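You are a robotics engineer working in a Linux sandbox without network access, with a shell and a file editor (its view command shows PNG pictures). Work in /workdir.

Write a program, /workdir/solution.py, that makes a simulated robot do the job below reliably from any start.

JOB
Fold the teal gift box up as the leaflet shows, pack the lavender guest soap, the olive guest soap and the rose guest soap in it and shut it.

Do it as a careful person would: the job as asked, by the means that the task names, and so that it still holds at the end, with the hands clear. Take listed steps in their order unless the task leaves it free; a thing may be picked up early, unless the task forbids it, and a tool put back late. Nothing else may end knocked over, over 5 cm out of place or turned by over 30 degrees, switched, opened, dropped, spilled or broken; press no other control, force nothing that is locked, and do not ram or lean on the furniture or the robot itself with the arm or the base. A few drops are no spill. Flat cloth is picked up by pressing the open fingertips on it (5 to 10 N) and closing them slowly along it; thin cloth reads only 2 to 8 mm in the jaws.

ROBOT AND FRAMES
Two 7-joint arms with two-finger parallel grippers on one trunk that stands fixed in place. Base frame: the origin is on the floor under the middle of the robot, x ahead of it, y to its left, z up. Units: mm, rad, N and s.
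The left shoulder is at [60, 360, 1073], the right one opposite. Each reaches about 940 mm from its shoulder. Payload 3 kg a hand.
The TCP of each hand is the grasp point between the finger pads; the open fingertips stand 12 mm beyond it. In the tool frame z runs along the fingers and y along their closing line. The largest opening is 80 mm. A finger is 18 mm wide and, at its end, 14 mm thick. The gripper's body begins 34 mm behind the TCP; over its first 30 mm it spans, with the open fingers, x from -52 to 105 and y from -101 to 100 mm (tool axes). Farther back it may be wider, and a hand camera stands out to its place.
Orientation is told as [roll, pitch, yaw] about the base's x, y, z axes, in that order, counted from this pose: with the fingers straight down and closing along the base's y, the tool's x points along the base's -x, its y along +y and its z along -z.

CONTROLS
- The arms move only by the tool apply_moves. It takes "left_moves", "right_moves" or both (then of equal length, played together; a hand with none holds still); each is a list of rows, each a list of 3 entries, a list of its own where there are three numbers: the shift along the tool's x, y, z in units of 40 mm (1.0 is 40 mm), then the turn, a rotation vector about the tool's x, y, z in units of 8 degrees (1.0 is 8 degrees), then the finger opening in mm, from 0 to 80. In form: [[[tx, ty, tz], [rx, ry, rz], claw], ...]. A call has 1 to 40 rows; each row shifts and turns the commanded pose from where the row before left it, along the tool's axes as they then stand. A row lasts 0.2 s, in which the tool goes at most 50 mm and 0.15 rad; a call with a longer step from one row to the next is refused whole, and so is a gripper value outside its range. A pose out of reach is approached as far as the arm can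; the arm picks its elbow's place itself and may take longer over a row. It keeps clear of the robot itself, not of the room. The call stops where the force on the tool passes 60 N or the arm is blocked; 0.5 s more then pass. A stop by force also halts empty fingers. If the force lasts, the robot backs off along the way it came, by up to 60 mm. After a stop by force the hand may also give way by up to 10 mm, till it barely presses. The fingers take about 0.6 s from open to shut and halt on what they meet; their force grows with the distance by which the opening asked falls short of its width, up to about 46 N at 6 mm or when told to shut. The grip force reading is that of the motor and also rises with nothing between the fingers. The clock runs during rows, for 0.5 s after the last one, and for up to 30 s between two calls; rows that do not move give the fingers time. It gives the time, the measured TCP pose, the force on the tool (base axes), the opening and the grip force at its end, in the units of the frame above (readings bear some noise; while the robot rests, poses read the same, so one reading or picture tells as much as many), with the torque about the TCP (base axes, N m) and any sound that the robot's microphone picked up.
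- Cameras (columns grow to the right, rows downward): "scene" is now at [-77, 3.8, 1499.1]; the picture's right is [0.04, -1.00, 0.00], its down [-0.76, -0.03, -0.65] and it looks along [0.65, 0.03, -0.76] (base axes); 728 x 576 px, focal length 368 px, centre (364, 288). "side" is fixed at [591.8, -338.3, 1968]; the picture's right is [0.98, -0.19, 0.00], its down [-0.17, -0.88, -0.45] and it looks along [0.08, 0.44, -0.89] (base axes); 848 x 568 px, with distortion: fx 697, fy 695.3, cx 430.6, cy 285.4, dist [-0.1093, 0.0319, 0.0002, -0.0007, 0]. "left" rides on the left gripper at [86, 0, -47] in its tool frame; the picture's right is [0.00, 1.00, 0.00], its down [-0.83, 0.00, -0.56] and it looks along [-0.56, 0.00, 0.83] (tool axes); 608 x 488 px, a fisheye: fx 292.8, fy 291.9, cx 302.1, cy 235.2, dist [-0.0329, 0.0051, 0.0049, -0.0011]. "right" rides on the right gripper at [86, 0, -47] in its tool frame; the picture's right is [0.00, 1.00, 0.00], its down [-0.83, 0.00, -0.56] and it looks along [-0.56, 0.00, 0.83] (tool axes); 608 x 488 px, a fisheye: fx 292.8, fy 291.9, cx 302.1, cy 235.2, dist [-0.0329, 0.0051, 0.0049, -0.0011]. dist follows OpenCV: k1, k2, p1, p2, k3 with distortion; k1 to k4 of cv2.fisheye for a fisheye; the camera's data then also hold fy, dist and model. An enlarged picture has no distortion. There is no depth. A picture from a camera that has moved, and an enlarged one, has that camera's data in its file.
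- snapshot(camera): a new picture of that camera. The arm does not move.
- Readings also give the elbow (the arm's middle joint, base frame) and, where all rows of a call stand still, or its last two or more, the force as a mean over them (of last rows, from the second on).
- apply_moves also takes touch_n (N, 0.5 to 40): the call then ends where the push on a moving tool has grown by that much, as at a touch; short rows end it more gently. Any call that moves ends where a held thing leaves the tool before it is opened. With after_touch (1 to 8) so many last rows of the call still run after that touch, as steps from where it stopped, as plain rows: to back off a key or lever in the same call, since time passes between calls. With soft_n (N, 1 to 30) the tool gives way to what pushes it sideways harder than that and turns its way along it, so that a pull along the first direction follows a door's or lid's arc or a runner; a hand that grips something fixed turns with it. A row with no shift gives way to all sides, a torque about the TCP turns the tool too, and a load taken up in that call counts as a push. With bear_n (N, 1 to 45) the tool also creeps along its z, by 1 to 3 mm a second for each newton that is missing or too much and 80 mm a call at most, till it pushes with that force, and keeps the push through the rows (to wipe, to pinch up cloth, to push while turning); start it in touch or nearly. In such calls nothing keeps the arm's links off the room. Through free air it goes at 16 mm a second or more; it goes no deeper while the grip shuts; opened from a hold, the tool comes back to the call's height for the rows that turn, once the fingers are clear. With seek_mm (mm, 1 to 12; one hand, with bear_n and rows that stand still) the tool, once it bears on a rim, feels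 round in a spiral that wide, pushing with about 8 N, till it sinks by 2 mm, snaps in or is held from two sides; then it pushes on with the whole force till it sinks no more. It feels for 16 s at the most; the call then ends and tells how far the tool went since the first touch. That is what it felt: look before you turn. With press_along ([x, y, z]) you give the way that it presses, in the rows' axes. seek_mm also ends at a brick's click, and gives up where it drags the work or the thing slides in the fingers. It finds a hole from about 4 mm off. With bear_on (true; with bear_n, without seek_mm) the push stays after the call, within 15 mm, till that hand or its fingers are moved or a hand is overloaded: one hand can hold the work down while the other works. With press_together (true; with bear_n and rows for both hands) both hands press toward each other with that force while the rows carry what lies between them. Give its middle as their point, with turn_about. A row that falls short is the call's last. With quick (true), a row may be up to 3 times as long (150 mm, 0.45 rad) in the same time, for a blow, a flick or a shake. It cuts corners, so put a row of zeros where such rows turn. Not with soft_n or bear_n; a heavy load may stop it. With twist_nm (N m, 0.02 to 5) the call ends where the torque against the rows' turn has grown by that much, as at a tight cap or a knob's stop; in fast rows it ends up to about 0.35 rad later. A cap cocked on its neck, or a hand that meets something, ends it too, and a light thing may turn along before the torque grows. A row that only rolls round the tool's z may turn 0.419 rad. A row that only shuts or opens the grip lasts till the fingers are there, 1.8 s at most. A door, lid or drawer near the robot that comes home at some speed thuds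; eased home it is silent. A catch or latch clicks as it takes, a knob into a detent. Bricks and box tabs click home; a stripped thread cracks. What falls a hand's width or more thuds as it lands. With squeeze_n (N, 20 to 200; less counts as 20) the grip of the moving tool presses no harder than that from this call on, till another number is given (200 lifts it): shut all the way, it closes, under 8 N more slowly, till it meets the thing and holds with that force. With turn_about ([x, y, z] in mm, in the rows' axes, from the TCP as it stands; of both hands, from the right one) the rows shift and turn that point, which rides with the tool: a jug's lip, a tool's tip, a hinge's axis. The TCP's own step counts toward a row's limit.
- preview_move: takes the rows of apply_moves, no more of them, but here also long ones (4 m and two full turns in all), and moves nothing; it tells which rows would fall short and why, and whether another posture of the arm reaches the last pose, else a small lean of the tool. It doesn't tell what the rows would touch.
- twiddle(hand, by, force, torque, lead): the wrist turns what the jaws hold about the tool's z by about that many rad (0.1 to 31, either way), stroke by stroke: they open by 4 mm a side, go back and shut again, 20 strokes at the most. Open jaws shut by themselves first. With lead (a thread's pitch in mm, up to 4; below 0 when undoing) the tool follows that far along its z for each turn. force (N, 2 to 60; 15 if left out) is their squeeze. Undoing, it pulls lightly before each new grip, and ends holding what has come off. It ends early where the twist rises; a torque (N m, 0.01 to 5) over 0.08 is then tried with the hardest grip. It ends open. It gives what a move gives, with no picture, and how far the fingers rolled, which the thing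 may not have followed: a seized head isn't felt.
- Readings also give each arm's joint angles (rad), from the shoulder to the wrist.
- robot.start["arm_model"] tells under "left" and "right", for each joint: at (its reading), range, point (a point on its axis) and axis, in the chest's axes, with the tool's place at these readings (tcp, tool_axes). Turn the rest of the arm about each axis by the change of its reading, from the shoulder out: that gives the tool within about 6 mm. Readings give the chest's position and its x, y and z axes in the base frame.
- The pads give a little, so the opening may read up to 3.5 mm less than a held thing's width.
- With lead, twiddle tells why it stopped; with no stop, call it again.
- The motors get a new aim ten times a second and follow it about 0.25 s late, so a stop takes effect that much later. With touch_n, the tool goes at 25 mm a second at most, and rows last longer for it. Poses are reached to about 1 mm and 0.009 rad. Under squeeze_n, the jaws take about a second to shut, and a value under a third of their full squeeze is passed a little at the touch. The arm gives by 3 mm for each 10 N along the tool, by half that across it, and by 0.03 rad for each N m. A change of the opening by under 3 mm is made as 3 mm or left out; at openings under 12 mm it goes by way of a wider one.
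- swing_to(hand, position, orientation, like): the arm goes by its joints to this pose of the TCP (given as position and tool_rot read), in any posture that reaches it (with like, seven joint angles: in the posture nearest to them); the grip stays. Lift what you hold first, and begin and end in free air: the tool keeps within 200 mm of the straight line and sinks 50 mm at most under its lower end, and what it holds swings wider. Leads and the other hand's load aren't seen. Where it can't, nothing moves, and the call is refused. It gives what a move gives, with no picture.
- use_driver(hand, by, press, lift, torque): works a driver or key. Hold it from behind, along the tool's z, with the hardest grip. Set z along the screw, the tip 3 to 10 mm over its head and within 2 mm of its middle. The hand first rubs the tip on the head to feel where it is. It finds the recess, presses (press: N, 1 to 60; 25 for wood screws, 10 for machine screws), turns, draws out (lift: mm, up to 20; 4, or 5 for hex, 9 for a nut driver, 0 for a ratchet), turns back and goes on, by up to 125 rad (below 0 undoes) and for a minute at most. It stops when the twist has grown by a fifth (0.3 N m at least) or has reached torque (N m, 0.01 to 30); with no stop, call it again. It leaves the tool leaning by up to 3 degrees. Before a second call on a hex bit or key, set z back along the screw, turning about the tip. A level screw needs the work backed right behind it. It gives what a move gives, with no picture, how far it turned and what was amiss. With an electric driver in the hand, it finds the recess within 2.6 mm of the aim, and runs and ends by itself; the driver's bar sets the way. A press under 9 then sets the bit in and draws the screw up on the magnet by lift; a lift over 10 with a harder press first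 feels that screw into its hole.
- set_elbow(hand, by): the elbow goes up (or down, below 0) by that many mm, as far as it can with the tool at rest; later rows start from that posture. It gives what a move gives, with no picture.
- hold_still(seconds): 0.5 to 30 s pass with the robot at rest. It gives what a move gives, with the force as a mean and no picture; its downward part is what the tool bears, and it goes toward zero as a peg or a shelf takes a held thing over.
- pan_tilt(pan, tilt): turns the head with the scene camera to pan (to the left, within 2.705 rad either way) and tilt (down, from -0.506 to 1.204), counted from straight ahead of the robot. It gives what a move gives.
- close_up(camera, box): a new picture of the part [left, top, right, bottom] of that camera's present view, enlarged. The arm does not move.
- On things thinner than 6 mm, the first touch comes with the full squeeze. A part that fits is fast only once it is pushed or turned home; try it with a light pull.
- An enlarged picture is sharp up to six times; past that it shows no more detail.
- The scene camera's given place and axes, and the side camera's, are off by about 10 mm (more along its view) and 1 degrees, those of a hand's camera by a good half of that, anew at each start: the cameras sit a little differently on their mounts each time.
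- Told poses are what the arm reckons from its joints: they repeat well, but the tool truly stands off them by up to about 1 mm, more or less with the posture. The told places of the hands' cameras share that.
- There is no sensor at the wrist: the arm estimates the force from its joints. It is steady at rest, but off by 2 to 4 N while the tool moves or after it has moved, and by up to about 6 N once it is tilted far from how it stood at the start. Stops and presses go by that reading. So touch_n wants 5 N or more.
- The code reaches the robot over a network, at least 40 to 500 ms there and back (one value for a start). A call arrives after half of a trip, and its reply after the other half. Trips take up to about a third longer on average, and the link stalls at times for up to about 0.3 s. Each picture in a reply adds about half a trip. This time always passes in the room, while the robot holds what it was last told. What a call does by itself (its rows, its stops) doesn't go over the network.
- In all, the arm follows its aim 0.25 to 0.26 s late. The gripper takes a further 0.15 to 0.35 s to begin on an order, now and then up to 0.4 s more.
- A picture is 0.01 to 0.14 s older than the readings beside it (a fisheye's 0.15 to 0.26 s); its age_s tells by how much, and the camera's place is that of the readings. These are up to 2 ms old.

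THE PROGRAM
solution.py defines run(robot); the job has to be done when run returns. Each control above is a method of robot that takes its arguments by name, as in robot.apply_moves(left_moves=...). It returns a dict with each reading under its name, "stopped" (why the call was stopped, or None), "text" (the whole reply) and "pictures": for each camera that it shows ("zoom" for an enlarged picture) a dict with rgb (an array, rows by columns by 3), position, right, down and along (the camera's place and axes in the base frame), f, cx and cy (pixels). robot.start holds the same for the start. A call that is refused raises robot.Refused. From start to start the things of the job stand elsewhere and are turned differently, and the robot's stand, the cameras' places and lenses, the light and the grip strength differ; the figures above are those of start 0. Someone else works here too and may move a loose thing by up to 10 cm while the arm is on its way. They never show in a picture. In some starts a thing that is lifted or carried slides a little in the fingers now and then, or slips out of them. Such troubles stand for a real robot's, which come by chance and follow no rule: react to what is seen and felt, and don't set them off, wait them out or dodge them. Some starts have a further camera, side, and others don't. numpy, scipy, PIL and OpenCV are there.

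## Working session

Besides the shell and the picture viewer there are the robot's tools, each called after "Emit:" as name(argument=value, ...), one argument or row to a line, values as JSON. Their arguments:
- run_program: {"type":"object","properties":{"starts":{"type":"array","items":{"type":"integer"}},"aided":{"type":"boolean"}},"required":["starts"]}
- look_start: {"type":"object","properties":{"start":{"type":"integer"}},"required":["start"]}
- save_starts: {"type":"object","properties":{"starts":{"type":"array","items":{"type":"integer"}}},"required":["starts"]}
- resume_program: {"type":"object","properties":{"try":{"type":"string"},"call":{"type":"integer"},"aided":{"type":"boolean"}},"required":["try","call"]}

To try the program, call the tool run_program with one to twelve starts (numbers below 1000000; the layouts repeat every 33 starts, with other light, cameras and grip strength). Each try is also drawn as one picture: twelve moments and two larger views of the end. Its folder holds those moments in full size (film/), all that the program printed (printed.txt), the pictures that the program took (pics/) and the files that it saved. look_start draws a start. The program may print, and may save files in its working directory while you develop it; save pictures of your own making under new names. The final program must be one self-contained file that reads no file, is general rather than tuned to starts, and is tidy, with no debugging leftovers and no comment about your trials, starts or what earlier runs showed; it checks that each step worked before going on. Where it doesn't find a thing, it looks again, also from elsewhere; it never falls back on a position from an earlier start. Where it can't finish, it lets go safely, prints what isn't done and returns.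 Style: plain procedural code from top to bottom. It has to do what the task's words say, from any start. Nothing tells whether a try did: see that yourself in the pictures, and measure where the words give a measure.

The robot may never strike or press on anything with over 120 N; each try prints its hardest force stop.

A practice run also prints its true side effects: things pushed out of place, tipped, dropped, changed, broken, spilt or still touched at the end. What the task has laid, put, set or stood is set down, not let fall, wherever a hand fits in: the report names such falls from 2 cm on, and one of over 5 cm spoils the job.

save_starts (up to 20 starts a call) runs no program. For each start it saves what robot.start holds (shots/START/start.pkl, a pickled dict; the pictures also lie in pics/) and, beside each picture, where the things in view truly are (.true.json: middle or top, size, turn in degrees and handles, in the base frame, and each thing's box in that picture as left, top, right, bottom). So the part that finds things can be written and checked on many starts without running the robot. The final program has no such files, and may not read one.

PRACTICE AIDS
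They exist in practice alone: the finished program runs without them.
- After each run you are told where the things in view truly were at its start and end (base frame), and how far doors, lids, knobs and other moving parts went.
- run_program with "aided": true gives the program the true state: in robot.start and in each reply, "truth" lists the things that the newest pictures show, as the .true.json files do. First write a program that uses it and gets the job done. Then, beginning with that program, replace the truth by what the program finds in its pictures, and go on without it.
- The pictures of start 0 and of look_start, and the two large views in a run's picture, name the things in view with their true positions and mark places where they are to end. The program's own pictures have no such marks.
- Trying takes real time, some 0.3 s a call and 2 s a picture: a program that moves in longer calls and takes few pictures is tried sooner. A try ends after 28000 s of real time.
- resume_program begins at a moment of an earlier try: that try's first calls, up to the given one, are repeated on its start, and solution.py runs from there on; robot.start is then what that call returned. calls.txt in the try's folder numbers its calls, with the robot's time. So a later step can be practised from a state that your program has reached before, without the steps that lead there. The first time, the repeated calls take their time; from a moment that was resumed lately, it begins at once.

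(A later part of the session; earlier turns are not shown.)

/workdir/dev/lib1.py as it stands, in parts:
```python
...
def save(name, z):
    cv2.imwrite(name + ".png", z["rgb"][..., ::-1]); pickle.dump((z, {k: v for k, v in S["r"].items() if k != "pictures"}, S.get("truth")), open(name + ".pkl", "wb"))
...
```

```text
truly, at the start (base frame, mm): teal gift box middle [673.0, 318.0, 746.0], turned -162.0 degrees; lavender guest soap middle [673.0, -58.0, 765.0], turned -85.0 degrees; teal gift box inside top [673.0, 316.0, 747.0], turned -162.0 degrees; olive guest soap middle [745.0, -55.0, 765.0], turned -88.0 degrees; rose guest soap middle [817.0, -52.0, 765.0], turned -91.0 degrees; hand towel middle [774.0, -334.0, 1177.0], its own corners [[656.0, -360.0, 1049.0], [891.0, -322.0, 1051.0], [885.0, -300.0, 1059.0], [657.0, -348.0, 1060.0]], 6% lying open; teal gift box right front ear middle [531.0, 364.0, 746.0], turned to -0.0 degrees (shut 90.0, open 0.0); teal gift box wall top middle [638.0, 426.0, 746.0], turned to -0.0 degrees (shut 90.0, open 0.0); teal gift box inner wall middle [630.0, 451.0, 746.0], turned to -0.0 degrees (shut 90.0, open 0.0); teal gift box front wall middle [646.0, 399.0, 746.0], turned to -0.0 degrees (shut 90.0, open 0.0); teal gift box right side middle [558.0, 281.0, 746.0], turned to 0.0 degrees (shut 90.0, open 0.0); soap drying board middle [745.0, -55.0, 749.0], turned -88.0 degrees; teal gift box left front ear middle [761.0, 438.0, 746.0], turned to -0.0 degrees (shut 90.0, open 0.0); teal gift box right back ear middle [585.0, 200.0, 746.0], turned to 0.0 degrees (shut 90.0, open 0.0); teal gift box back wall middle [699.0, 236.0, 746.0], turned to -0.0 degrees (shut 90.0, open 0.0); teal gift box left side middle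 [788.0, 355.0, 746.0], turned to 0.0 degrees (shut 90.0, open 0.0)
truly, at the end (base frame, mm): teal gift box middle [589.0, 136.0, 746.0], turned 9.0 degrees; lavender guest soap middle [627.0, 149.0, 758.0], turned -81.0 degrees; teal gift box inside top [588.0, 138.0, 747.0], turned 9.0 degrees; olive guest soap middle [586.0, 142.0, 758.0], turned -81.0 degrees; rose guest soap middle [543.0, 137.0, 758.0], turned 97.0 degrees; hand towel middle [774.0, -334.0, 1177.0], its own corners [[656.0, -360.0, 1049.0], [891.0, -322.0, 1051.0], [885.0, -300.0, 1059.0], [657.0, -348.0, 1060.0]], 6% lying open; teal gift box left back ear middle [511.0, 183.0, 770.0], turned to 89.5 degrees (shut 90.0, open 0.0)
truly, parts that move: teal gift box right front ear turns from 90 (shut) to 0 (open) degrees: -0 at the start, -0 to 130.2 on the way, 89.6 at the end; teal gift box wall top turns from 90 (shut) to 0 (open) degrees: -0 at the start, -0.6 to 98.2 on the way, 91.4 at the end; teal gift box inner wall turns from 90 (shut) to 0 (open) degrees: -0 at the start, -1.2 to 109.5 on the way, 87.7 at the end; teal gift box front wall turns from 90 (shut) to 0 (open) degrees: -0 at the start, -0 to 91.4 on the way, 89.4 at the end; teal gift box right side turns from 90 (shut) to 0 (open) degrees: 0 at the start, 0 to 133.6 on the way, 89.7 at the end; teal gift box left front ear turns from 90 (shut) to 0 (open) degrees: -0 at the start, -1.4 to 129 on the way, 89.6 at the end; teal gift box right back ear turns from 90 (shut) to 0 (open) degrees: 0 at the start, 0 to 150.3 on the way, 89.5 at the end; teal gift box back wall turns from 90 (shut) to 0 (open) degrees: -0 at the start, -0.5 to 90.5 on the way, 87.6 at the end
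The box is folded, packed and shut.

start 1063: the program ran to its end; ended at 1458 s after 572 calls; force stops 0; side effects: none; picture: runs/113_start1063/film.png
truly, at the start (base frame, mm): teal gift box middle [696.0, 344.0, 750.0], turned 43.0 degrees; lavender guest soap middle [761.0, -45.0, 769.0], turned 19.0 degrees; teal gift box inside top [695.0, 345.0, 751.0], turned 43.0 degrees; olive guest soap middle [741.0, 25.0, 769.0], turned 16.0 degrees; rose guest soap middle [721.0, 94.0, 769.0], turned 13.0 degrees; teal gift box left back ear middle [550.0, 323.0, 750.0], turned to 0.0 degrees (shut 90.0, open 0.0); teal gift box left lid wing middle [501.0, 392.0, 750.0], turned to 0.0 degrees (shut 90.0, open 0.0); hand towel middle [710.0, -305.0, 1181.0], its own corners [[589.0, -321.0, 1053.0], [828.0, -304.0, 1055.0], [823.0, -281.0, 1063.0], [592.0, -309.0, 1064.0]], 6% lying open; teal gift box left side middle [609.0, 261.0, 750.0], turned to 0.0 degrees (shut 90.0, open 0.0); teal gift box back wall middle [637.0, 407.0, 750.0], turned to -0.0 degrees (shut 90.0, open 0.0); teal gift box lid middle [582.0, 465.0, 750.0], turned to -0.0 degrees (shut 90.0, open 0.0); teal gift box lid flap middle [530.0, 520.0, 750.0], turned to 0.0 degrees (shut 90.0, open 0.0); teal gift box left front ear middle [669.0, 198.0, 750.0], turned to -0.0 degrees (shut 90.0, open 0.0); soap drying board middle [741.0, 25.0, 753.0], turned 16.0 degrees; teal gift box front wall middle [755.0, 282.0, 750.0], turned to -0.0 degrees (shut 90.0, open 0.0); teal gift box right lid wing middle [660.0, 542.0, 750.0], turned to 0.0 degrees (shut 90.0, open 0.0)
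truly, at the end (base frame, mm): teal gift box middle [549.0, 198.0, 750.0], turned 5.0 degrees; lavender guest soap middle [590.0, 212.0, 762.0], turned -86.0 degrees; teal gift box inside top [548.0, 200.0, 751.0], turned 5.0 degrees; olive guest soap middle [548.0, 206.0, 762.0], turned 94.0 degrees; rose guest soap middle [507.0, 203.0, 762.0], turned 94.0 degrees; hand towel middle [710.0, -305.0, 1181.0], its own corners [[589.0, -321.0, 1053.0], [828.0, -304.0, 1055.0], [823.0, -281.0, 1063.0], [592.0, -309.0, 1064.0]], 6% lying open; teal gift box left back ear middle [474.0, 251.0, 774.0], turned to 89.5 degrees (shut 90.0, open 0.0); teal gift box back wall middle [544.0, 260.0, 774.0], turned to 89.0 degrees (shut 90.0, open 0.0); teal gift box left lid wing middle [458.0, 195.0, 777.0], turned to 94.2 degrees (shut 90.0, open 0.0); teal gift box left side middle [452.0, 190.0, 774.0], turned to 89.6 degrees (shut 90.0, open 0.0); teal gift box lid middle [548.0, 204.0, 795.0], turned to 93.8 degrees (shut 90.0, open 0.0); teal gift box right back ear middle [613.0, 262.0, 774.0], turned to 89.5 degrees (shut 90.0, open 0.0)
truly, parts that move: teal gift box left back ear turns from 90 (shut) to 0 (open) degrees: 0 at the start, 0 to 151.1 on the way, 89.5 at the end; teal gift box left lid wing turns from 90 (shut) to 0 (open) degrees: 0 at the start, 0 to 160.9 on the way, 94.2 at the end; teal gift box left side turns from 90 (shut) to 0 (open) degrees: 0 at the start, 0 to 133.2 on the way, 89.6 at the end; teal gift box back wall turns from 90 (shut) to 0 (open) degrees: -0 at the start, -0.8 to 90.5 on the way, 89 at the end; teal gift box lid turns from 90 (shut) to 0 (open) degrees: -0 at the start, -0.5 to 93.8 on the way, 93.8 at the end; teal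 gift box lid flap turns from 90 (shut) to 0 (open) degrees: 0 at the start, 0 to 115.5 on the way, 86.1 at the end; teal gift box left front ear turns from 90 (shut) to 0 (open) degrees: -0 at the start, -0 to 129.5 on the way, 89.6 at the end; teal gift box front wall turns from 90 (shut) to 0 (open) degrees: -0 at the start, -1.2 to 90.6 on the way, 89.4 at the end
The box is folded, packed and shut.

start 1064: the program ran to its end; ended at 1138 s after 540 calls; force stops 0; side effects: none; picture: runs/113_start1064/film.png
truly, at the start (base frame, mm): teal gift box middle [684.0, 201.0, 751.0], turned -4.0 degrees; lavender guest soap middle [682.0, -241.0, 770.0], turned -3.0 degrees; teal gift box inside top [684.0, 203.0, 752.0], turned -4.0 degrees; olive guest soap middle [689.0, -169.0, 770.0], turned -6.0 degrees; rose guest soap middle [696.0, -98.0, 770.0], turned -9.0 degrees; soap drying board middle [689.0, -169.0, 754.0], turned -6.0 degrees; teal gift box left side middle [563.0, 210.0, 751.0], turned to 0.0 degrees (shut 90.0, open 0.0); teal gift box back wall middle [690.0, 287.0, 751.0], turned to -0.0 degrees (shut 90.0, open 0.0); teal gift box left back ear middle [570.0, 295.0, 751.0], turned to 0.0 degrees (shut 90.0, open 0.0); teal gift box front wall middle [677.0, 116.0, 751.0], turned to -0.0 degrees (shut 90.0, open 0.0); hand towel middle [761.0, -480.0, 1182.0], its own corners [[641.0, -494.0, 1054.0], [880.0, -480.0, 1056.0], [875.0, -457.0, 1064.0], [643.0, -483.0, 1065.0]], 6% lying open; teal gift box left front ear middle [557.0, 123.0, 751.0], turned to -0.0 degrees (shut 90.0, open 0.0); teal gift box wall top middle [675.0, 89.0, 751.0], turned to -0.0 degrees (shut 90.0, open 0.0); teal gift box lid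 middle [696.0, 367.0, 751.0], turned to -0.0 degrees (shut 90.0, open 0.0); teal gift box left lid wing middle [587.0, 378.0, 751.0], turned to 0.0 degrees (shut 90.0, open 0.0); teal gift box inner wall middle [673.0, 62.0, 751.0], turned to -0.0 degrees (shut 90.0, open 0.0)
truly, at the end (base frame, mm): teal gift box middle [621.0, 96.0, 751.0], turned 4.0 degrees; lavender guest soap middle [660.0, 107.0, 763.0], turned -87.0 degrees; teal gift box inside top [621.0, 98.0, 752.0], turned 4.0 degrees; olive guest soap middle [616.0, 104.0, 763.0], turned -87.0 degrees; rose guest soap middle [574.0, 103.0, 763.0], turned -88.0 degrees
truly, parts that move: teal gift box left side turns from 90 (shut) to 0 (open) degrees: 0 at the start, 0 to 134 on the way, 89.8 at the end; teal gift box back wall turns from 90 (shut) to 0 (open) degrees: -0 at the start, -0.7 to 90.5 on the way, 87.6 at the end; teal gift box left back ear turns from 90 (shut) to 0 (open) degrees: 0 at the start, 0 to 149.8 on the way, 89.5 at the end; teal gift box front wall turns from 90 (shut) to 0 (open) degrees: -0 at the start, -0 to 90.6 on the way, 89.4 at the end; teal gift box left front ear turns from 90 (shut) to 0 (open) degrees: -0 at the start, -0 to 130.6 on the way, 89.6 at the end; teal gift box wall top turns from 90 (shut) to 0 (open) degrees: -0 at the start, -0.9 to 98.5 on the way, 90.6 at the end; teal gift box lid turns from 90 (shut) to 0 (open) degrees: -0 at the start, -0.4 to 95.7 on the way, 95.7 at the end; teal gift box left lid wing turns from 90 (shut) to 0 (open) degrees: 0 at the start, -0.1 to 159.1 on the way, 92.3 at the end
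The box is folded, packed and shut.

start 1065: the program ran to its end; ended at 1159 s after 571 calls; force stops 0; side effects: none; picture: runs/113_start1065/film.png
truly, at the start (base frame, mm): teal gift box middle [604.0, 285.0, 736.0], turned 6.0 degrees; lavender guest soap middle [695.0, 26.0, 755.0], turned 136.0 degrees; teal gift box inside top [604.0, 287.0, 738.0], turned 6.0 degrees; olive guest soap middle [643.0, -23.0, 755.0], turned 133.0 degrees; rose guest soap middle [590.0, -72.0, 755.0], turned 130.0 degrees; soap drying board middle [643.0, -23.0, 740.0], turned 133.0 degrees; teal gift box left side middle [484.0, 273.0, 736.0], turned to 0.0 degrees (shut 90.0, open 0.0); teal gift box left front ear middle [493.0, 186.0, 736.0], turned to -0.0 degrees (shut 90.0, open 0.0); teal gift box left back ear middle [476.0, 358.0, 736.0], turned to 0.0 degrees (shut 90.0, open 0.0); teal gift box front wall middle [613.0, 200.0, 736.0], turned to -0.0 degrees (shut 90.0, open 0.0); teal gift box back wall middle [596.0, 371.0, 736.0], turned to -0.0 degrees (shut 90.0, open 0.0); teal gift box wall top middle [615.0, 173.0, 736.0], turned to -0.0 degrees (shut 90.0, open 0.0); teal gift box left lid wing middle [478.0, 443.0, 736.0], turned to 0.0 degrees (shut 90.0, open 0.0); teal gift box inner wall middle [618.0, 146.0, 736.0], turned to -0.0 degrees (shut 90.0, open 0.0); hand towel middle [580.0, -400.0, 1167.0], its own corners [[459.0, -406.0, 1039.0], [698.0, -408.0, 1041.0], [695.0, -384.0, 1049.0], [462.0, -395.0, 1051.0]], 6% lying open; teal gift box lid middle [588.0, 451.0, 736.0], turned to -0.0 degrees (shut 90.0, open 0.0)
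truly, at the end (base frame, mm): teal gift box middle [511.0, 164.0, 736.0], turned -1.0 degrees; lavender guest soap middle [552.0, 170.0, 748.0], turned 89.0 degrees; teal gift box inside top [511.0, 166.0, 738.0], turned -1.0 degrees; olive guest soap middle [508.0, 171.0, 748.0], turned 89.0 degrees; rose guest soap middle [467.0, 172.0, 748.0], turned 90.0 degrees; hand towel middle [580.0, -400.0, 1167.0], its own corners [[459.0, -406.0, 1039.0], [698.0, -408.0, 1041.0], [695.0, -384.0, 1049.0], [462.0, -395.0, 1051.0]], 6% lying open; teal gift box left back ear middle [442.0, 223.0, 760.0], turned to 89.4 degrees (shut 90.0, open 0.0); teal gift box back wall middle [511.0, 227.0, 760.0], turned to 87.6 degrees (shut 90.0, open 0.0); teal gift box left lid wing middle [420.0, 170.0, 764.0], turned to 92.9 degrees (shut 90.0, open 0.0); teal gift box left side middle [414.0, 165.0, 760.0], turned to 89.8 degrees (shut 90.0, open 0.0); teal gift box lid middle [511.0, 171.0, 781.0], turned to 95.3 degrees (shut 90.0, open 0.0)
truly, parts that move: teal gift box left side turns from 90 (shut) to 0 (open) degrees: 0 at the start, 0 to 132.6 on the way, 89.8 at the end; teal gift box left front ear turns from 90 (shut) to 0 (open) degrees: -0 at the start, -0 to 129.5 on the way, 89.6 at the end; teal gift box left back ear turns from 90 (shut) to 0 (open) degrees: 0 at the start, 0 to 149 on the way, 89.4 at the end; teal gift box front wall turns from 90 (shut) to 0 (open) degrees: -0 at the start, -0 to 90.5 on the way, 89.4 at the end; teal gift box back wall turns from 90 (shut) to 0 (open) degrees: -0 at the start, -0.6 to 90.5 on the way, 87.6 at the end; teal gift box wall top turns from 90 (shut) to 0 (open) degrees: -0 at the start, -0.3 to 96.2 on the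 way, 90.9 at the end; teal gift box left lid wing turns from 90 (shut) to 0 (open) degrees: 0 at the start, 0 to 160.2 on the way, 92.9 at the end; teal gift box inner wall turns from 90 (shut) to 0 (open) degrees: -0 at the start, -0.8 to 109.3 on the way, 88.3 at the end
The box is folded, packed and shut.

start 1011: the program ran to its end; ended at 1158 s after 562 calls; force stops 0; side effects: none; picture: runs/113_start1011/film.png
truly, at the start (base frame, mm): teal gift box middle [580.0, 299.0, 742.0], turned -113.0 degrees; lavender guest soap middle [620.0, -80.0, 761.0], turned -10.0 degrees; teal gift box inside top [582.0, 299.0, 744.0], turned -113.0 degrees; olive guest soap middle [636.0, -10.0, 761.0], turned -13.0 degrees; rose guest soap middle [653.0, 60.0, 761.0], turned -16.0 degrees; hand towel middle [645.0, -321.0, 1173.0], its own corners [[525.0, -337.0, 1045.0], [763.0, -320.0, 1047.0], [759.0, -297.0, 1055.0], [527.0, -326.0, 1057.0]], 6% lying open; soap drying board middle [636.0, -10.0, 746.0], turned -13.0 degrees; teal gift box front wall middle [501.0, 332.0, 742.0], turned to -0.0 degrees (shut 90.0, open 0.0); teal gift box wall top middle [475.0, 343.0, 742.0], turned to -0.0 degrees (shut 90.0, open 0.0); teal gift box inner wall middle [451.0, 353.0, 742.0], turned to -0.0 degrees (shut 90.0, open 0.0); teal gift box right front ear middle [453.0, 222.0, 742.0], turned to -0.0 degrees (shut 90.0, open 0.0); teal gift box right side middle [534.0, 188.0, 742.0], turned to 0.0 degrees (shut 90.0, open 0.0); teal gift box left front ear middle [545.0, 444.0, 742.0], turned to -0.0 degrees (shut 90.0, open 0.0); teal gift box back wall middle [659.0, 266.0, 742.0], turned to -0.0 degrees (shut 90.0, open 0.0); teal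 gift box left side middle [626.0, 411.0, 742.0], turned to 0.0 degrees (shut 90.0, open 0.0); teal gift box right back ear middle [612.0, 155.0, 742.0], turned to 0.0 degrees (shut 90.0, open 0.0)
truly, at the end (base frame, mm): teal gift box middle [511.0, 214.0, 742.0], turned 5.0 degrees; lavender guest soap middle [551.0, 225.0, 754.0], turned -86.0 degrees; teal gift box inside top [510.0, 215.0, 744.0], turned 5.0 degrees; olive guest soap middle [508.0, 223.0, 754.0], turned -85.0 degrees; rose guest soap middle [468.0, 217.0, 754.0], turned 95.0 degrees; hand towel middle [645.0, -321.0, 1173.0], its own corners [[525.0, -337.0, 1045.0], [763.0, -320.0, 1047.0], [759.0, -297.0, 1055.0], [527.0, -326.0, 1057.0]], 6% lying open; teal gift box left back ear middle [436.0, 266.0, 766.0], turned to 89.4 degrees (shut 90.0, open 0.0); teal gift box back wall middle [505.0, 276.0, 766.0], turned to 87.6 degrees (shut 90.0, open 0.0); teal gift box left lid wing middle [419.0, 211.0, 769.0], turned to 92.7 degrees (shut 90.0, open 0.0); teal gift box left side middle [414.0, 205.0, 766.0], turned to 89.8 degrees (shut 90.0, open 0.0); teal gift box lid middle [510.0, 221.0, 787.0], turned to 95.6 degrees (shut 90.0, open 0.0); teal gift box right back ear middle [575.0, 278.0, 766.0], turned to 89.4 degrees (shut 90.0, open 0.0)
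truly, parts that move: teal gift box front wall turns from 90 (shut) to 0 (open) degrees: -0 at the start, -0 to 90.5 on the way, 89.4 at the end; teal gift box wall top turns from 90 (shut) to 0 (open) degrees: -0 at the start, -0.6 to 97.9 on the way, 92.1 at the end; teal gift box inner wall turns from 90 (shut) to 0 (open) degrees: -0 at the start, -0.6 to 110 on the way, 87.1 at the end; teal gift box right front ear turns from 90 (shut) to 0 (open) degrees: -0 at the start, -0 to 129.9 on the way, 89.6 at the end; teal gift box right side turns from 90 (shut) to 0 (open) degrees: 0 at the start, 0 to 132.9 on the way, 89.8 at the end; teal gift box left front ear turns from 90 (shut) to 0 (open) degrees: -0 at the start, -0 to 128.3 on the way, 89.6 at the end; teal gift box back wall turns from 90 (shut) to 0 (open) degrees: -0 at the start, -0.5 to 90.5 on the way, 87.6 at the end; teal gift box left side turns from 90 (shut) to 0 (open) degrees: 0 at the start, 0 to 134.1 on the way, 89.8 at the end
The box is folded, packed and shut.
```

```bash
cd /workdir && cat > dev/ends.py <<'F'
import sys,glob
from PIL import Image,ImageDraw
ds=sorted(glob.glob(f'runs/{sys.argv[1]}_start*'))
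o=Image.new('RGB',(4*400,3*320))
for k,d in enumerate(ds):
    f=sorted(glob.glob(d+'/pics/*_zoom.png'))[-1]
    i=Image.open(f).convert('RGB'); i.thumbnail((400,320)); ImageDraw.Draw(i).text((5,5),d.split('start')[1],fill=(0,0,0)); o.paste(i,((k%4)*400,(k//4)*320))
o.save('/tmp/a.png')
F
python dev/ends.py 113
```

```text
(no output)
```

View /tmp/a.png

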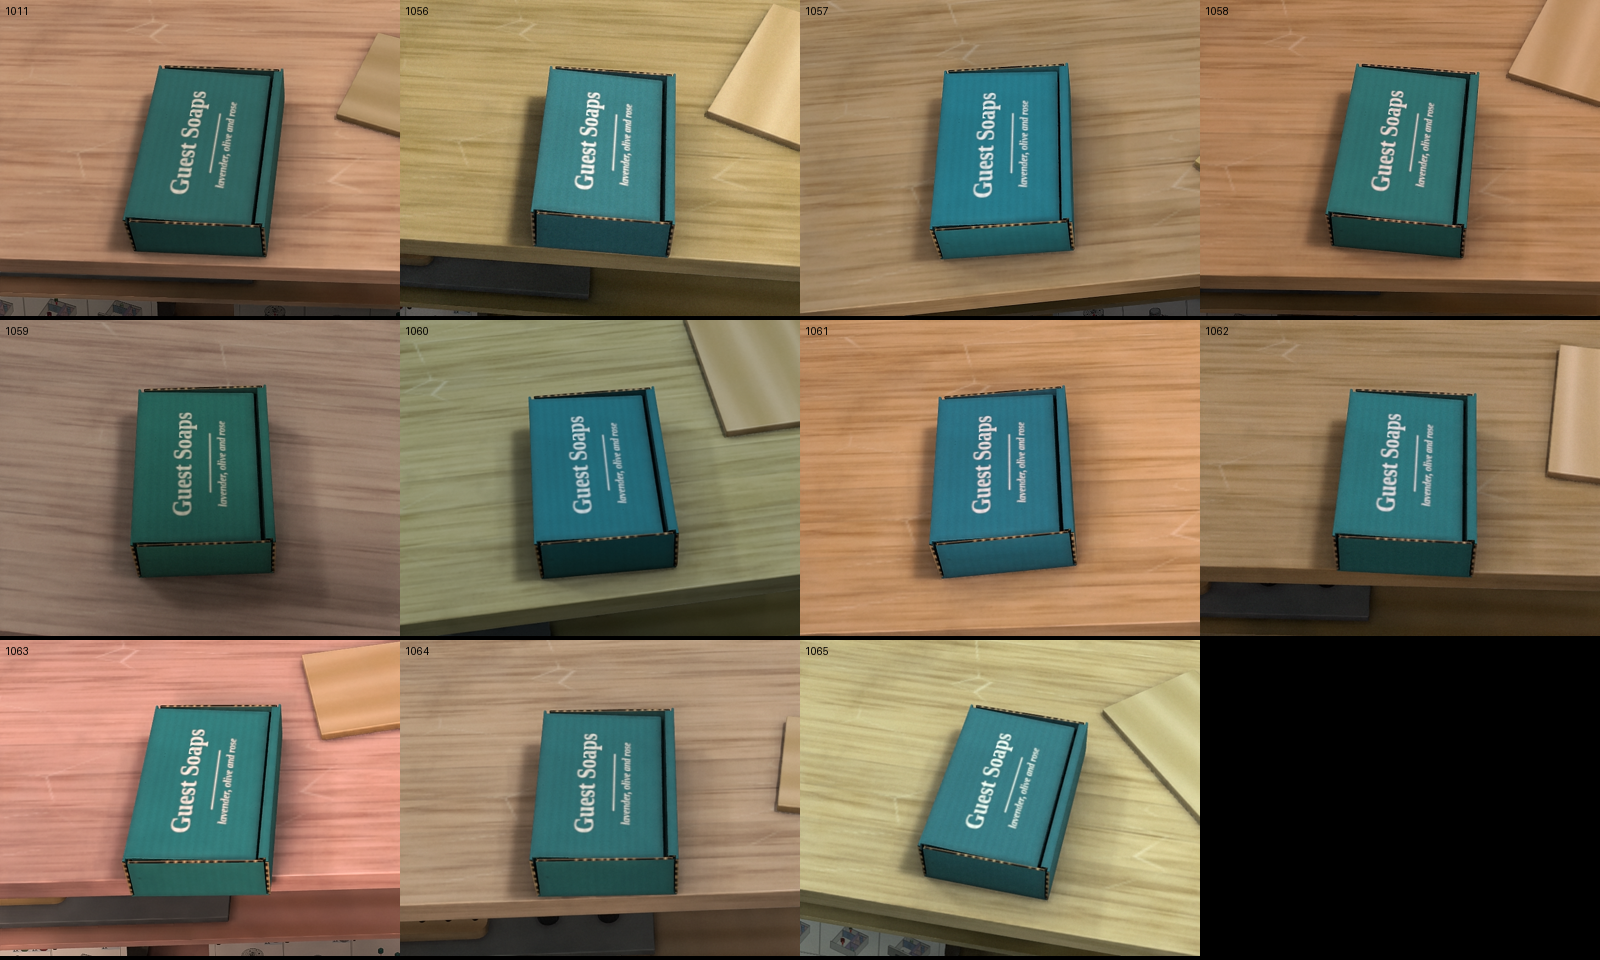

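```bash
cd /workdir && cmp solution.py final_113.py && echo same
```

```text
same
```

Emit:
run_program(
  starts=[1078,1079,1080,1081,1082,1083,1084,1085,1086,1087,1088],
)

```text
start 1078: the program ran to its end; ended at 1127 s after 502 calls; force stops 0; side effects: none; picture: runs/114_start1078/film.png
truly, at the start (base frame, mm): teal gift box middle [651.0, 140.0, 751.0], turned -52.0 degrees; lavender guest soap middle [664.0, -140.0, 770.0], turned -70.0 degrees; teal gift box inside top [653.0, 141.0, 752.0], turned -52.0 degrees; olive guest soap middle [733.0, -119.0, 770.0], turned -73.0 degrees; rose guest soap middle [801.0, -98.0, 770.0], turned -76.0 degrees; teal gift box left side middle [577.0, 235.0, 751.0], turned to 0.0 degrees (shut 90.0, open 0.0); teal gift box left back ear middle [645.0, 288.0, 751.0], turned to 0.0 degrees (shut 90.0, open 0.0); hand towel middle [680.0, -446.0, 1182.0], its own corners [[561.0, -468.0, 1054.0], [798.0, -439.0, 1056.0], [792.0, -416.0, 1064.0], [562.0, -457.0, 1065.0]], 6% lying open; teal gift box back wall middle [719.0, 193.0, 751.0], turned to -0.0 degrees (shut 90.0, open 0.0); teal gift box left front ear middle [508.0, 182.0, 751.0], turned to -0.0 degrees (shut 90.0, open 0.0); teal gift box left lid wing middle [718.0, 330.0, 751.0], turned to 0.0 degrees (shut 90.0, open 0.0); teal gift box front wall middle [584.0, 88.0, 751.0], turned to -0.0 degrees (shut 90.0, open 0.0); teal gift box lid middle [783.0, 242.0, 751.0], turned to -0.0 degrees (shut 90.0, open 0.0); teal gift box wall top middle [562.0, 71.0, 751.0], turned to -0.0 degrees (shut 90.0, open 0.0); teal gift box inner wall middle [541.0, 54.0, 751.0], turned to -0.0 degrees (shut 90.0, open 0.0); teal gift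 box right side middle [726.0, 45.0, 751.0], turned to 0.0 degrees (shut 90.0, open 0.0)
truly, at the end (base frame, mm): teal gift box middle [549.0, 115.0, 751.0], turned 10.0 degrees; lavender guest soap middle [588.0, 129.0, 763.0], turned -81.0 degrees; teal gift box inside top [548.0, 117.0, 752.0], turned 10.0 degrees; olive guest soap middle [547.0, 123.0, 763.0], turned -81.0 degrees; rose guest soap middle [507.0, 116.0, 763.0], turned 98.0 degrees; hand towel middle [680.0, -446.0, 1182.0], its own corners [[561.0, -468.0, 1054.0], [798.0, -439.0, 1056.0], [792.0, -416.0, 1064.0], [562.0, -457.0, 1065.0]], 6% lying open; teal gift box left back ear middle [470.0, 160.0, 775.0], turned to 89.5 degrees (shut 90.0, open 0.0)
truly, parts that move: teal gift box left side turns from 90 (shut) to 0 (open) degrees: 0 at the start, 0 to 133.9 on the way, 89.7 at the end; teal gift box left back ear turns from 90 (shut) to 0 (open) degrees: 0 at the start, 0 to 149.8 on the way, 89.5 at the end; teal gift box back wall turns from 90 (shut) to 0 (open) degrees: -0 at the start, -1.3 to 90.5 on the way, 87.6 at the end; teal gift box left front ear turns from 90 (shut) to 0 (open) degrees: -0 at the start, -0 to 129.4 on the way, 89.6 at the end; teal gift box left lid wing turns from 90 (shut) to 0 (open) degrees: 0 at the start, 0 to 160.3 on the way, 93.5 at the end; teal gift box front wall turns from 90 (shut) to 0 (open) degrees: -0 at the start, -0 to 92.7 on the way, 89.4 at the end; teal gift box lid turns from 90 (shut) to 0 (open) degrees: -0 at the start, -0.6 to 95.3 on the way, 95.3 at the end; teal gift box wall top turns from 90 (shut) to 0 (open) degrees: -0 at the start, -0 to 97.8 on the way, 92.2 at the end
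The box is folded, packed and shut.

start 1079: the program ran to its end; ended at 1240 s after 571 calls; force stops 0; side effects: none; picture: runs/114_start1079/film.png
truly, at the start (base frame, mm): teal gift box middle [644.0, 248.0, 734.0], turned -87.0 degrees; lavender guest soap middle [740.0, 0.0, 753.0], turned 163.0 degrees; teal gift box inside top [645.0, 248.0, 735.0], turned -87.0 degrees; olive guest soap middle [715.0, -68.0, 753.0], turned 160.0 degrees; rose guest soap middle [690.0, -135.0, 753.0], turned 157.0 degrees; soap drying board middle [715.0, -68.0, 737.0], turned 160.0 degrees; teal gift box inner wall middle [504.0, 240.0, 734.0], turned to -0.0 degrees (shut 90.0, open 0.0); teal gift box wall top middle [531.0, 241.0, 734.0], turned to -0.0 degrees (shut 90.0, open 0.0); teal gift box left front ear middle [550.0, 363.0, 734.0], turned to -0.0 degrees (shut 90.0, open 0.0); teal gift box front wall middle [558.0, 243.0, 734.0], turned to -0.0 degrees (shut 90.0, open 0.0); hand towel middle [666.0, -391.0, 1165.0], its own corners [[546.0, -408.0, 1037.0], [784.0, -388.0, 1039.0], [779.0, -365.0, 1047.0], [548.0, -396.0, 1048.0]], 6% lying open; teal gift box right side middle [650.0, 127.0, 734.0], turned to 0.0 degrees (shut 90.0, open 0.0); teal gift box left side middle [637.0, 368.0, 734.0], turned to 0.0 degrees (shut 90.0, open 0.0); teal gift box right front ear middle [563.0, 122.0, 734.0], turned to -0.0 degrees (shut 90.0, open 0.0); teal gift box right back ear middle [735.0, 132.0, 734.0], turned to 0.0 degrees (shut 90.0, open 0.0); teal gift box right lid wing middle [818.0, 147.0, 734.0], turned to 0.0 degrees (shut 90.0, open 0.0)
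truly, at the end (base frame, mm): teal gift box middle [541.0, 163.0, 734.0], turned 4.0 degrees; lavender guest soap middle [580.0, 175.0, 746.0], turned 93.0 degrees; teal gift box inside top [541.0, 164.0, 735.0], turned 4.0 degrees; olive guest soap middle [538.0, 174.0, 746.0], turned 94.0 degrees; rose guest soap middle [500.0, 169.0, 746.0], turned 94.0 degrees; hand towel middle [666.0, -391.0, 1165.0], its own corners [[546.0, -408.0, 1037.0], [784.0, -388.0, 1039.0], [779.0, -365.0, 1047.0], [548.0, -396.0, 1048.0]], 6% lying open; teal gift box left back ear middle [467.0, 216.0, 758.0], turned to 89.5 degrees (shut 90.0, open 0.0); teal gift box back wall middle [537.0, 225.0, 758.0], turned to 87.6 degrees (shut 90.0, open 0.0); teal gift box left lid wing middle [450.0, 162.0, 761.0], turned to 93.6 degrees (shut 90.0, open 0.0)
truly, parts that move: teal gift box inner wall turns from 90 (shut) to 0 (open) degrees: -0 at the start, -1.5 to 112 on the way, 87.5 at the end; teal gift box wall top turns from 90 (shut) to 0 (open) degrees: -0 at the start, -1 to 97.8 on the way, 91.7 at the end; teal gift box left front ear turns from 90 (shut) to 0 (open) degrees: -0 at the start, -0.2 to 125.3 on the way, 89.6 at the end; teal gift box front wall turns from 90 (shut) to 0 (open) degrees: -0 at the start, -0 to 93.5 on the way, 89.4 at the end; teal gift box right side turns from 90 (shut) to 0 (open) degrees: 0 at the start, 0 to 133.7 on the way, 89.8 at the end; teal gift box left side turns from 90 (shut) to 0 (open) degrees: 0 at the start, 0 to 134.3 on the way, 89.8 at the end; teal gift box right front ear turns from 90 (shut) to 0 (open) degrees: -0 at the start, -0 to 132.3 on the way, 89.6 at the end; teal gift box right back ear turns from 90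 (shut) to 0 (open) degrees: 0 at the start, 0 to 149.3 on the way, 89.5 at the end
The box is folded, packed and shut.

start 1080: the program ran to its end; ended at 1146 s after 547 calls; force stops 0; side effects: none; picture: runs/114_start1080/film.png
truly, at the start (base frame, mm): teal gift box middle [554.0, 115.0, 750.0], turned -106.0 degrees; lavender guest soap middle [486.0, -263.0, 769.0], turned -18.0 degrees; teal gift box inside top [556.0, 114.0, 751.0], turned -106.0 degrees; olive guest soap middle [511.0, -196.0, 769.0], turned -21.0 degrees; rose guest soap middle [537.0, -128.0, 769.0], turned -24.0 degrees; hand towel middle [557.0, -469.0, 1181.0], its own corners [[436.0, -474.0, 1053.0], [675.0, -479.0, 1055.0], [672.0, -456.0, 1063.0], [439.0, -463.0, 1064.0]], 6% lying open; teal gift box left side middle [587.0, 231.0, 750.0], turned to 0.0 degrees (shut 90.0, open 0.0); teal gift box left back ear middle [669.0, 207.0, 750.0], turned to 0.0 degrees (shut 90.0, open 0.0); teal gift box back wall middle [636.0, 91.0, 750.0], turned to -0.0 degrees (shut 90.0, open 0.0); teal gift box left front ear middle [503.0, 255.0, 750.0], turned to -0.0 degrees (shut 90.0, open 0.0); teal gift box front wall middle [472.0, 138.0, 750.0], turned to -0.0 degrees (shut 90.0, open 0.0); soap drying board middle [511.0, -196.0, 753.0], turned -21.0 degrees; teal gift box wall top middle [445.0, 146.0, 750.0], turned to -0.0 degrees (shut 90.0, open 0.0); teal gift box left lid wing middle [747.0, 173.0, 750.0], turned to 0.0 degrees (shut 90.0, open 0.0); teal gift box lid middle [714.0, 69.0, 750.0], turned to -0.0 degrees (shut 90.0, open 0.0); teal gift box inner wall middle [419.0, 153.0, 750.0], turned to -0.0 degrees (shut 90.0, open 0.0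)
truly, at the end (base frame, mm): teal gift box middle [549.0, 116.0, 750.0], turned 5.0 degrees; lavender guest soap middle [589.0, 126.0, 762.0], turned -86.0 degrees; teal gift box inside top [549.0, 117.0, 751.0], turned 5.0 degrees; olive guest soap middle [547.0, 124.0, 762.0], turned -86.0 degrees; rose guest soap middle [506.0, 120.0, 762.0], turned -86.0 degrees; hand towel middle [557.0, -469.0, 1181.0], its own corners [[436.0, -474.0, 1053.0], [675.0, -479.0, 1055.0], [672.0, -456.0, 1063.0], [439.0, -463.0, 1064.0]], 6% lying open; soap drying board middle [511.0, -196.0, 753.0], turned -21.0 degrees; teal gift box left back ear middle [475.0, 168.0, 774.0], turned to 89.4 degrees (shut 90.0, open 0.0)
truly, parts that move: teal gift box left side turns from 90 (shut) to 0 (open) degrees: 0 at the start, 0 to 133.1 on the way, 89.7 at the end; teal gift box left back ear turns from 90 (shut) to 0 (open) degrees: 0 at the start, 0 to 149.3 on the way, 89.4 at the end; teal gift box back wall turns from 90 (shut) to 0 (open) degrees: -0 at the start, -0.5 to 90.5 on the way, 87.6 at the end; teal gift box left front ear turns from 90 (shut) to 0 (open) degrees: -0 at the start, -0 to 130.4 on the way, 89.6 at the end; teal gift box front wall turns from 90 (shut) to 0 (open) degrees: -0 at the start, -0 to 95.7 on the way, 89.4 at the end; teal gift box wall top turns from 90 (shut) to 0 (open) degrees: -0 at the start, -0 to 97.7 on the way, 91.2 at the end; teal gift box left lid wing turns from 90 (shut) to 0 (open) degrees: 0 at the start, 0 to 159.2 on the way, 91.9 at the end; teal gift box lid turns from 90 (shut) to 0 (open) degrees: -0 at the start, -0.4 to 95.2 on the way, 95.2 at the end
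The box is folded, packed and shut.

start 1081: the program ran to its end; ended at 1293 s after 592 calls; force stops 0; side effects: none; picture: runs/114_start1081/film.png
truly, at the start (base frame, mm): teal gift box middle [676.0, 58.0, 736.0], turned 2.0 degrees; lavender guest soap middle [627.0, -171.0, 755.0], turned -170.0 degrees; teal gift box inside top [676.0, 60.0, 738.0], turned 2.0 degrees; olive guest soap middle [635.0, -243.0, 755.0], turned -173.0 degrees; rose guest soap middle [643.0, -314.0, 755.0], turned -176.0 degrees; hand towel middle [513.0, -522.0, 1168.0], its own corners [[394.0, -497.0, 1040.0], [624.0, -561.0, 1041.0], [628.0, -538.0, 1050.0], [400.0, -487.0, 1051.0]], 6% lying open; teal gift box left lid wing middle [562.0, 224.0, 736.0], turned to 0.0 degrees (shut 90.0, open 0.0); teal gift box left back ear middle [553.0, 140.0, 736.0], turned to 0.0 degrees (shut 90.0, open 0.0); teal gift box lid middle [672.0, 224.0, 736.0], turned to -0.0 degrees (shut 90.0, open 0.0); teal gift box left side middle [555.0, 55.0, 736.0], turned to 0.0 degrees (shut 90.0, open 0.0); teal gift box back wall middle [674.0, 144.0, 736.0], turned to -0.0 degrees (shut 90.0, open 0.0); soap drying board middle [635.0, -243.0, 740.0], turned -173.0 degrees; teal gift box lid flap middle [670.0, 300.0, 736.0], turned to 0.0 degrees (shut 90.0, open 0.0); teal gift box left front ear middle [558.0, -32.0, 736.0], turned to -0.0 degrees (shut 90.0, open 0.0); teal gift box right lid wing middle [781.0, 230.0, 736.0], turned to 0.0 degrees (shut 90.0, open 0.0); teal gift box right back ear middle [794.0, 147.0, 736.0], turned to 0.0 degrees (shut 90.0, open 0.0)
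truly, at the end (base frame, mm): teal gift box middle [602.0, 62.0, 736.0], turned -10.0 degrees; lavender guest soap middle [644.0, 61.0, 748.0], turned 80.0 degrees; teal gift box inside top [602.0, 64.0, 738.0], turned -10.0 degrees; olive guest soap middle [605.0, 69.0, 748.0], turned 79.0 degrees; rose guest soap middle [565.0, 75.0, 748.0], turned 79.0 degrees; hand towel middle [513.0, -522.0, 1168.0], its own corners [[394.0, -497.0, 1040.0], [624.0, -561.0, 1041.0], [628.0, -538.0, 1050.0], [400.0, -487.0, 1051.0]], 6% lying open
truly, parts that move: teal gift box left lid wing turns from 90 (shut) to 0 (open) degrees: 0 at the start, -0.1 to 159.6 on the way, 92 at the end; teal gift box left back ear turns from 90 (shut) to 0 (open) degrees: 0 at the start, 0 to 148.8 on the way, 89.4 at the end; teal gift box lid turns from 90 (shut) to 0 (open) degrees: -0 at the start, -0.4 to 95.6 on the way, 95.6 at the end; teal gift box left side turns from 90 (shut) to 0 (open) degrees: 0 at the start, 0 to 134 on the way, 89.8 at the end; teal gift box back wall turns from 90 (shut) to 0 (open) degrees: -0 at the start, -0.7 to 90.5 on the way, 87.6 at the end; teal gift box lid flap turns from 90 (shut) to 0 (open) degrees: 0 at the start, 0 to 113.9 on the way, 84.1 at the end; teal gift box left front ear turns from 90 (shut) to 0 (open) degrees: -0 at the start, -0 to 128.3 on the way, 89.6 at the end; teal gift box right lid wing turns from 90 (shut) to 0 (open) degrees: 0 at the start, 0 to 160.1 on the way, 92.3 at the end
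pack_soap: the right hand did not get where it was sent (stopped in row 6 (right hand): the held thing left the tool; the commanded pose is now the measured one)
pack_soap: the right hand did not get where it was sent (stopped in row 5 (right hand): the held thing left the tool; the commanded pose is now the measured one)
The box is folded, packed and shut.

start 1082: the program ran to its end; ended at 1061 s after 524 calls; force stops 0; side effects: none; picture: runs/114_start1082/film.png
truly, at the start (base frame, mm): teal gift box middle [621.0, 178.0, 736.0], turned -81.0 degrees; lavender guest soap middle [809.0, -26.0, 755.0], turned 136.0 degrees; teal gift box inside top [623.0, 178.0, 737.0], turned -81.0 degrees; olive guest soap middle [756.0, -75.0, 755.0], turned 133.0 degrees; rose guest soap middle [703.0, -124.0, 755.0], turned 130.0 degrees; teal gift box left front ear middle [515.0, 282.0, 736.0], turned to -0.0 degrees (shut 90.0, open 0.0); hand towel middle [675.0, -394.0, 1167.0], its own corners [[555.0, -411.0, 1039.0], [793.0, -392.0, 1041.0], [789.0, -369.0, 1049.0], [557.0, -400.0, 1050.0]], 6% lying open; teal gift box left side middle [601.0, 297.0, 736.0], turned to 0.0 degrees (shut 90.0, open 0.0); teal gift box inner wall middle [483.0, 155.0, 736.0], turned to -0.0 degrees (shut 90.0, open 0.0); teal gift box wall top middle [509.0, 159.0, 736.0], turned to -0.0 degrees (shut 90.0, open 0.0); teal gift box front wall middle [536.0, 164.0, 736.0], turned to -0.0 degrees (shut 90.0, open 0.0); soap drying board middle [756.0, -75.0, 739.0], turned 133.0 degrees; teal gift box left back ear middle [685.0, 311.0, 736.0], turned to 0.0 degrees (shut 90.0, open 0.0); teal gift box right side middle [641.0, 59.0, 736.0], turned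 to 0.0 degrees (shut 90.0, open 0.0); teal gift box back wall middle [706.0, 192.0, 736.0], turned to -0.0 degrees (shut 90.0, open 0.0); teal gift box right front ear middle [555.0, 44.0, 736.0], turned to -0.0 degrees (shut 90.0, open 0.0)
truly, at the end (base frame, mm): teal gift box middle [571.0, 98.0, 736.0], turned 5.0 degrees; lavender guest soap middle [611.0, 109.0, 748.0], turned 94.0 degrees; teal gift box inside top [571.0, 100.0, 737.0], turned 5.0 degrees; olive guest soap middle [568.0, 106.0, 748.0], turned 94.0 degrees; rose guest soap middle [526.0, 102.0, 748.0], turned 95.0 degrees; hand towel middle [675.0, -394.0, 1167.0], its own corners [[555.0, -411.0, 1039.0], [793.0, -392.0, 1041.0], [789.0, -369.0, 1049.0], [557.0, -400.0, 1050.0]], 6% lying open
truly, parts that move: teal gift box left front ear turns from 90 (shut) to 0 (open) degrees: -0 at the start, -0 to 130.8 on the way, 89.6 at the end; teal gift box left side turns from 90 (shut) to 0 (open) degrees: 0 at the start, 0 to 134.1 on the way, 89.6 at the end; teal gift box inner wall turns from 90 (shut) to 0 (open) degrees: -0 at the start, -1.5 to 110.8 on the way, 87.1 at the end; teal gift box wall top turns from 90 (shut) to 0 (open) degrees: -0 at the start, -1.1 to 98.4 on the way, 92.1 at the end; teal gift box front wall turns from 90 (shut) to 0 (open) degrees: -0 at the start, -0 to 92.5 on the way, 89.4 at the end; teal gift box left back ear turns from 90 (shut) to 0 (open) degrees: 0 at the start, 0 to 149.2 on the way, 89.5 at the end; teal gift box right side turns from 90 (shut) to 0 (open) degrees: 0 at the start, 0 to 133.1 on the way, 89.6 at the end; teal gift box back wall turns from 90 (shut) to 0 (open) degrees: -0 at the start, -0.5 to 90.5 on the way, 89.2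 at the end
The box is folded, packed and shut.

start 1083: the program ran to its end; ended at 1099 s after 529 calls; force stops 0; side effects: none; picture: runs/114_start1083/film.png
truly, at the start (base frame, mm): teal gift box middle [548.0, 308.0, 739.0], turned -32.0 degrees; lavender guest soap middle [579.0, 71.0, 758.0], turned -102.0 degrees; teal gift box inside top [549.0, 309.0, 741.0], turned -32.0 degrees; olive guest soap middle [649.0, 52.0, 758.0], turned -105.0 degrees; rose guest soap middle [718.0, 33.0, 758.0], turned -108.0 degrees; hand towel middle [644.0, -289.0, 1171.0], its own corners [[525.0, -311.0, 1043.0], [762.0, -281.0, 1044.0], [756.0, -259.0, 1053.0], [526.0, -300.0, 1054.0]], 6% lying open; teal gift box back wall middle [594.0, 381.0, 739.0], turned to -0.0 degrees (shut 90.0, open 0.0); teal gift box lid middle [636.0, 449.0, 739.0], turned to -0.0 degrees (shut 90.0, open 0.0); teal gift box left back ear middle [491.0, 444.0, 739.0], turned to 0.0 degrees (shut 90.0, open 0.0); teal gift box right back ear middle [695.0, 316.0, 739.0], turned to 0.0 degrees (shut 90.0, open 0.0); teal gift box left side middle [446.0, 372.0, 739.0], turned to 0.0 degrees (shut 90.0, open 0.0); teal gift box left lid wing middle [545.0, 509.0, 739.0], turned to 0.0 degrees (shut 90.0, open 0.0); teal gift box right side middle [650.0, 244.0, 739.0], turned to 0.0 degrees (shut 90.0, open 0.0); teal gift box right lid wing middle [731.0, 393.0, 739.0], turned to 0.0 degrees (shut 90.0, open 0.0); teal gift box front wall middle [503.0, 235.0, 739.0], turned to -0.0 degrees (shut 90.0, open 0.0); teal gift box lid flap middle [677.0, 513.0, 739.0], turned to 0.0 degrees (shut 90.0, open 0.0)
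truly, at the end (base frame, mm): teal gift box middle [472.0, 242.0, 739.0], turned 5.0 degrees; lavender guest soap middle [513.0, 252.0, 751.0], turned -85.0 degrees; teal gift box inside top [472.0, 244.0, 741.0], turned 5.0 degrees; olive guest soap middle [471.0, 248.0, 751.0], turned -85.0 degrees; rose guest soap middle [431.0, 245.0, 751.0], turned -85.0 degrees; hand towel middle [644.0, -289.0, 1171.0], its own corners [[525.0, -311.0, 1043.0], [762.0, -281.0, 1044.0], [756.0, -259.0, 1053.0], [526.0, -300.0, 1054.0]], 6% lying open; teal gift box left back ear middle [397.0, 294.0, 763.0], turned to 89.4 degrees (shut 90.0, open 0.0); teal gift box back wall middle [466.0, 304.0, 764.0], turned to 87.8 degrees (shut 90.0, open 0.0); teal gift box lid middle [471.0, 249.0, 784.0], turned to 95.1 degrees (shut 90.0, open 0.0); teal gift box left lid wing middle [381.0, 238.0, 767.0], turned to 94.4 degrees (shut 90.0, open 0.0); teal gift box left side middle [376.0, 233.0, 764.0], turned to 89.7 degrees (shut 90.0, open 0.0); teal gift box right back ear middle [535.0, 307.0, 763.0], turned to 89.4 degrees (shut 90.0, open 0.0); teal gift box wall top middle [477.0, 184.0, 787.0], turned to 92.5 degrees (shut 90.0, open 0.0); teal gift box right lid wing middle [562.0, 256.0, 767.0], turned to 94.3 degrees (shut 90.0, open 0.0); teal gift box left front ear middle [410.0, 178.0, 764.0], turned to 89.6 degrees (shut 90.0, open 0.0); teal gift box right side middle [568.0, 251.0, 764.0], turned to 89.7 degrees (shut 90.0, open 0.0)
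truly, parts that move: teal gift box back wall turns from 90 (shut) to 0 (open) degrees: -0 at the start, -0.7 to 90.5 on the way, 87.8 at the end; teal gift box lid turns from 90 (shut) to 0 (open) degrees: -0 at the start, -0.4 to 95.1 on the way, 95.1 at the end; teal gift box left back ear turns from 90 (shut) to 0 (open) degrees: 0 at the start, 0 to 149.3 on the way, 89.4 at the end; teal gift box right back ear turns from 90 (shut) to 0 (open) degrees: 0 at the start, 0 to 150.3 on the way, 89.4 at the end; teal gift box left side turns from 90 (shut) to 0 (open) degrees: 0 at the start, 0 to 132.9 on the way, 89.7 at the end; teal gift box left lid wing turns from 90 (shut) to 0 (open) degrees: 0 at the start, 0 to 161.5 on the way, 94.4 at the end; teal gift box right side turns from 90 (shut) to 0 (open) degrees: 0 at the start, 0 to 132.6 on the way, 89.7 at the end; teal gift box right lid wing turns from 90 (shut) to 0 (open) degrees: 0 at the start, 0 to 160.9 on the way, 94.3 at the end
The box is folded, packed and shut.

start 1084: the program ran to its end; ended at 1132 s after 522 calls; force stops 0; side effects: none; picture: runs/114_start1084/film.png
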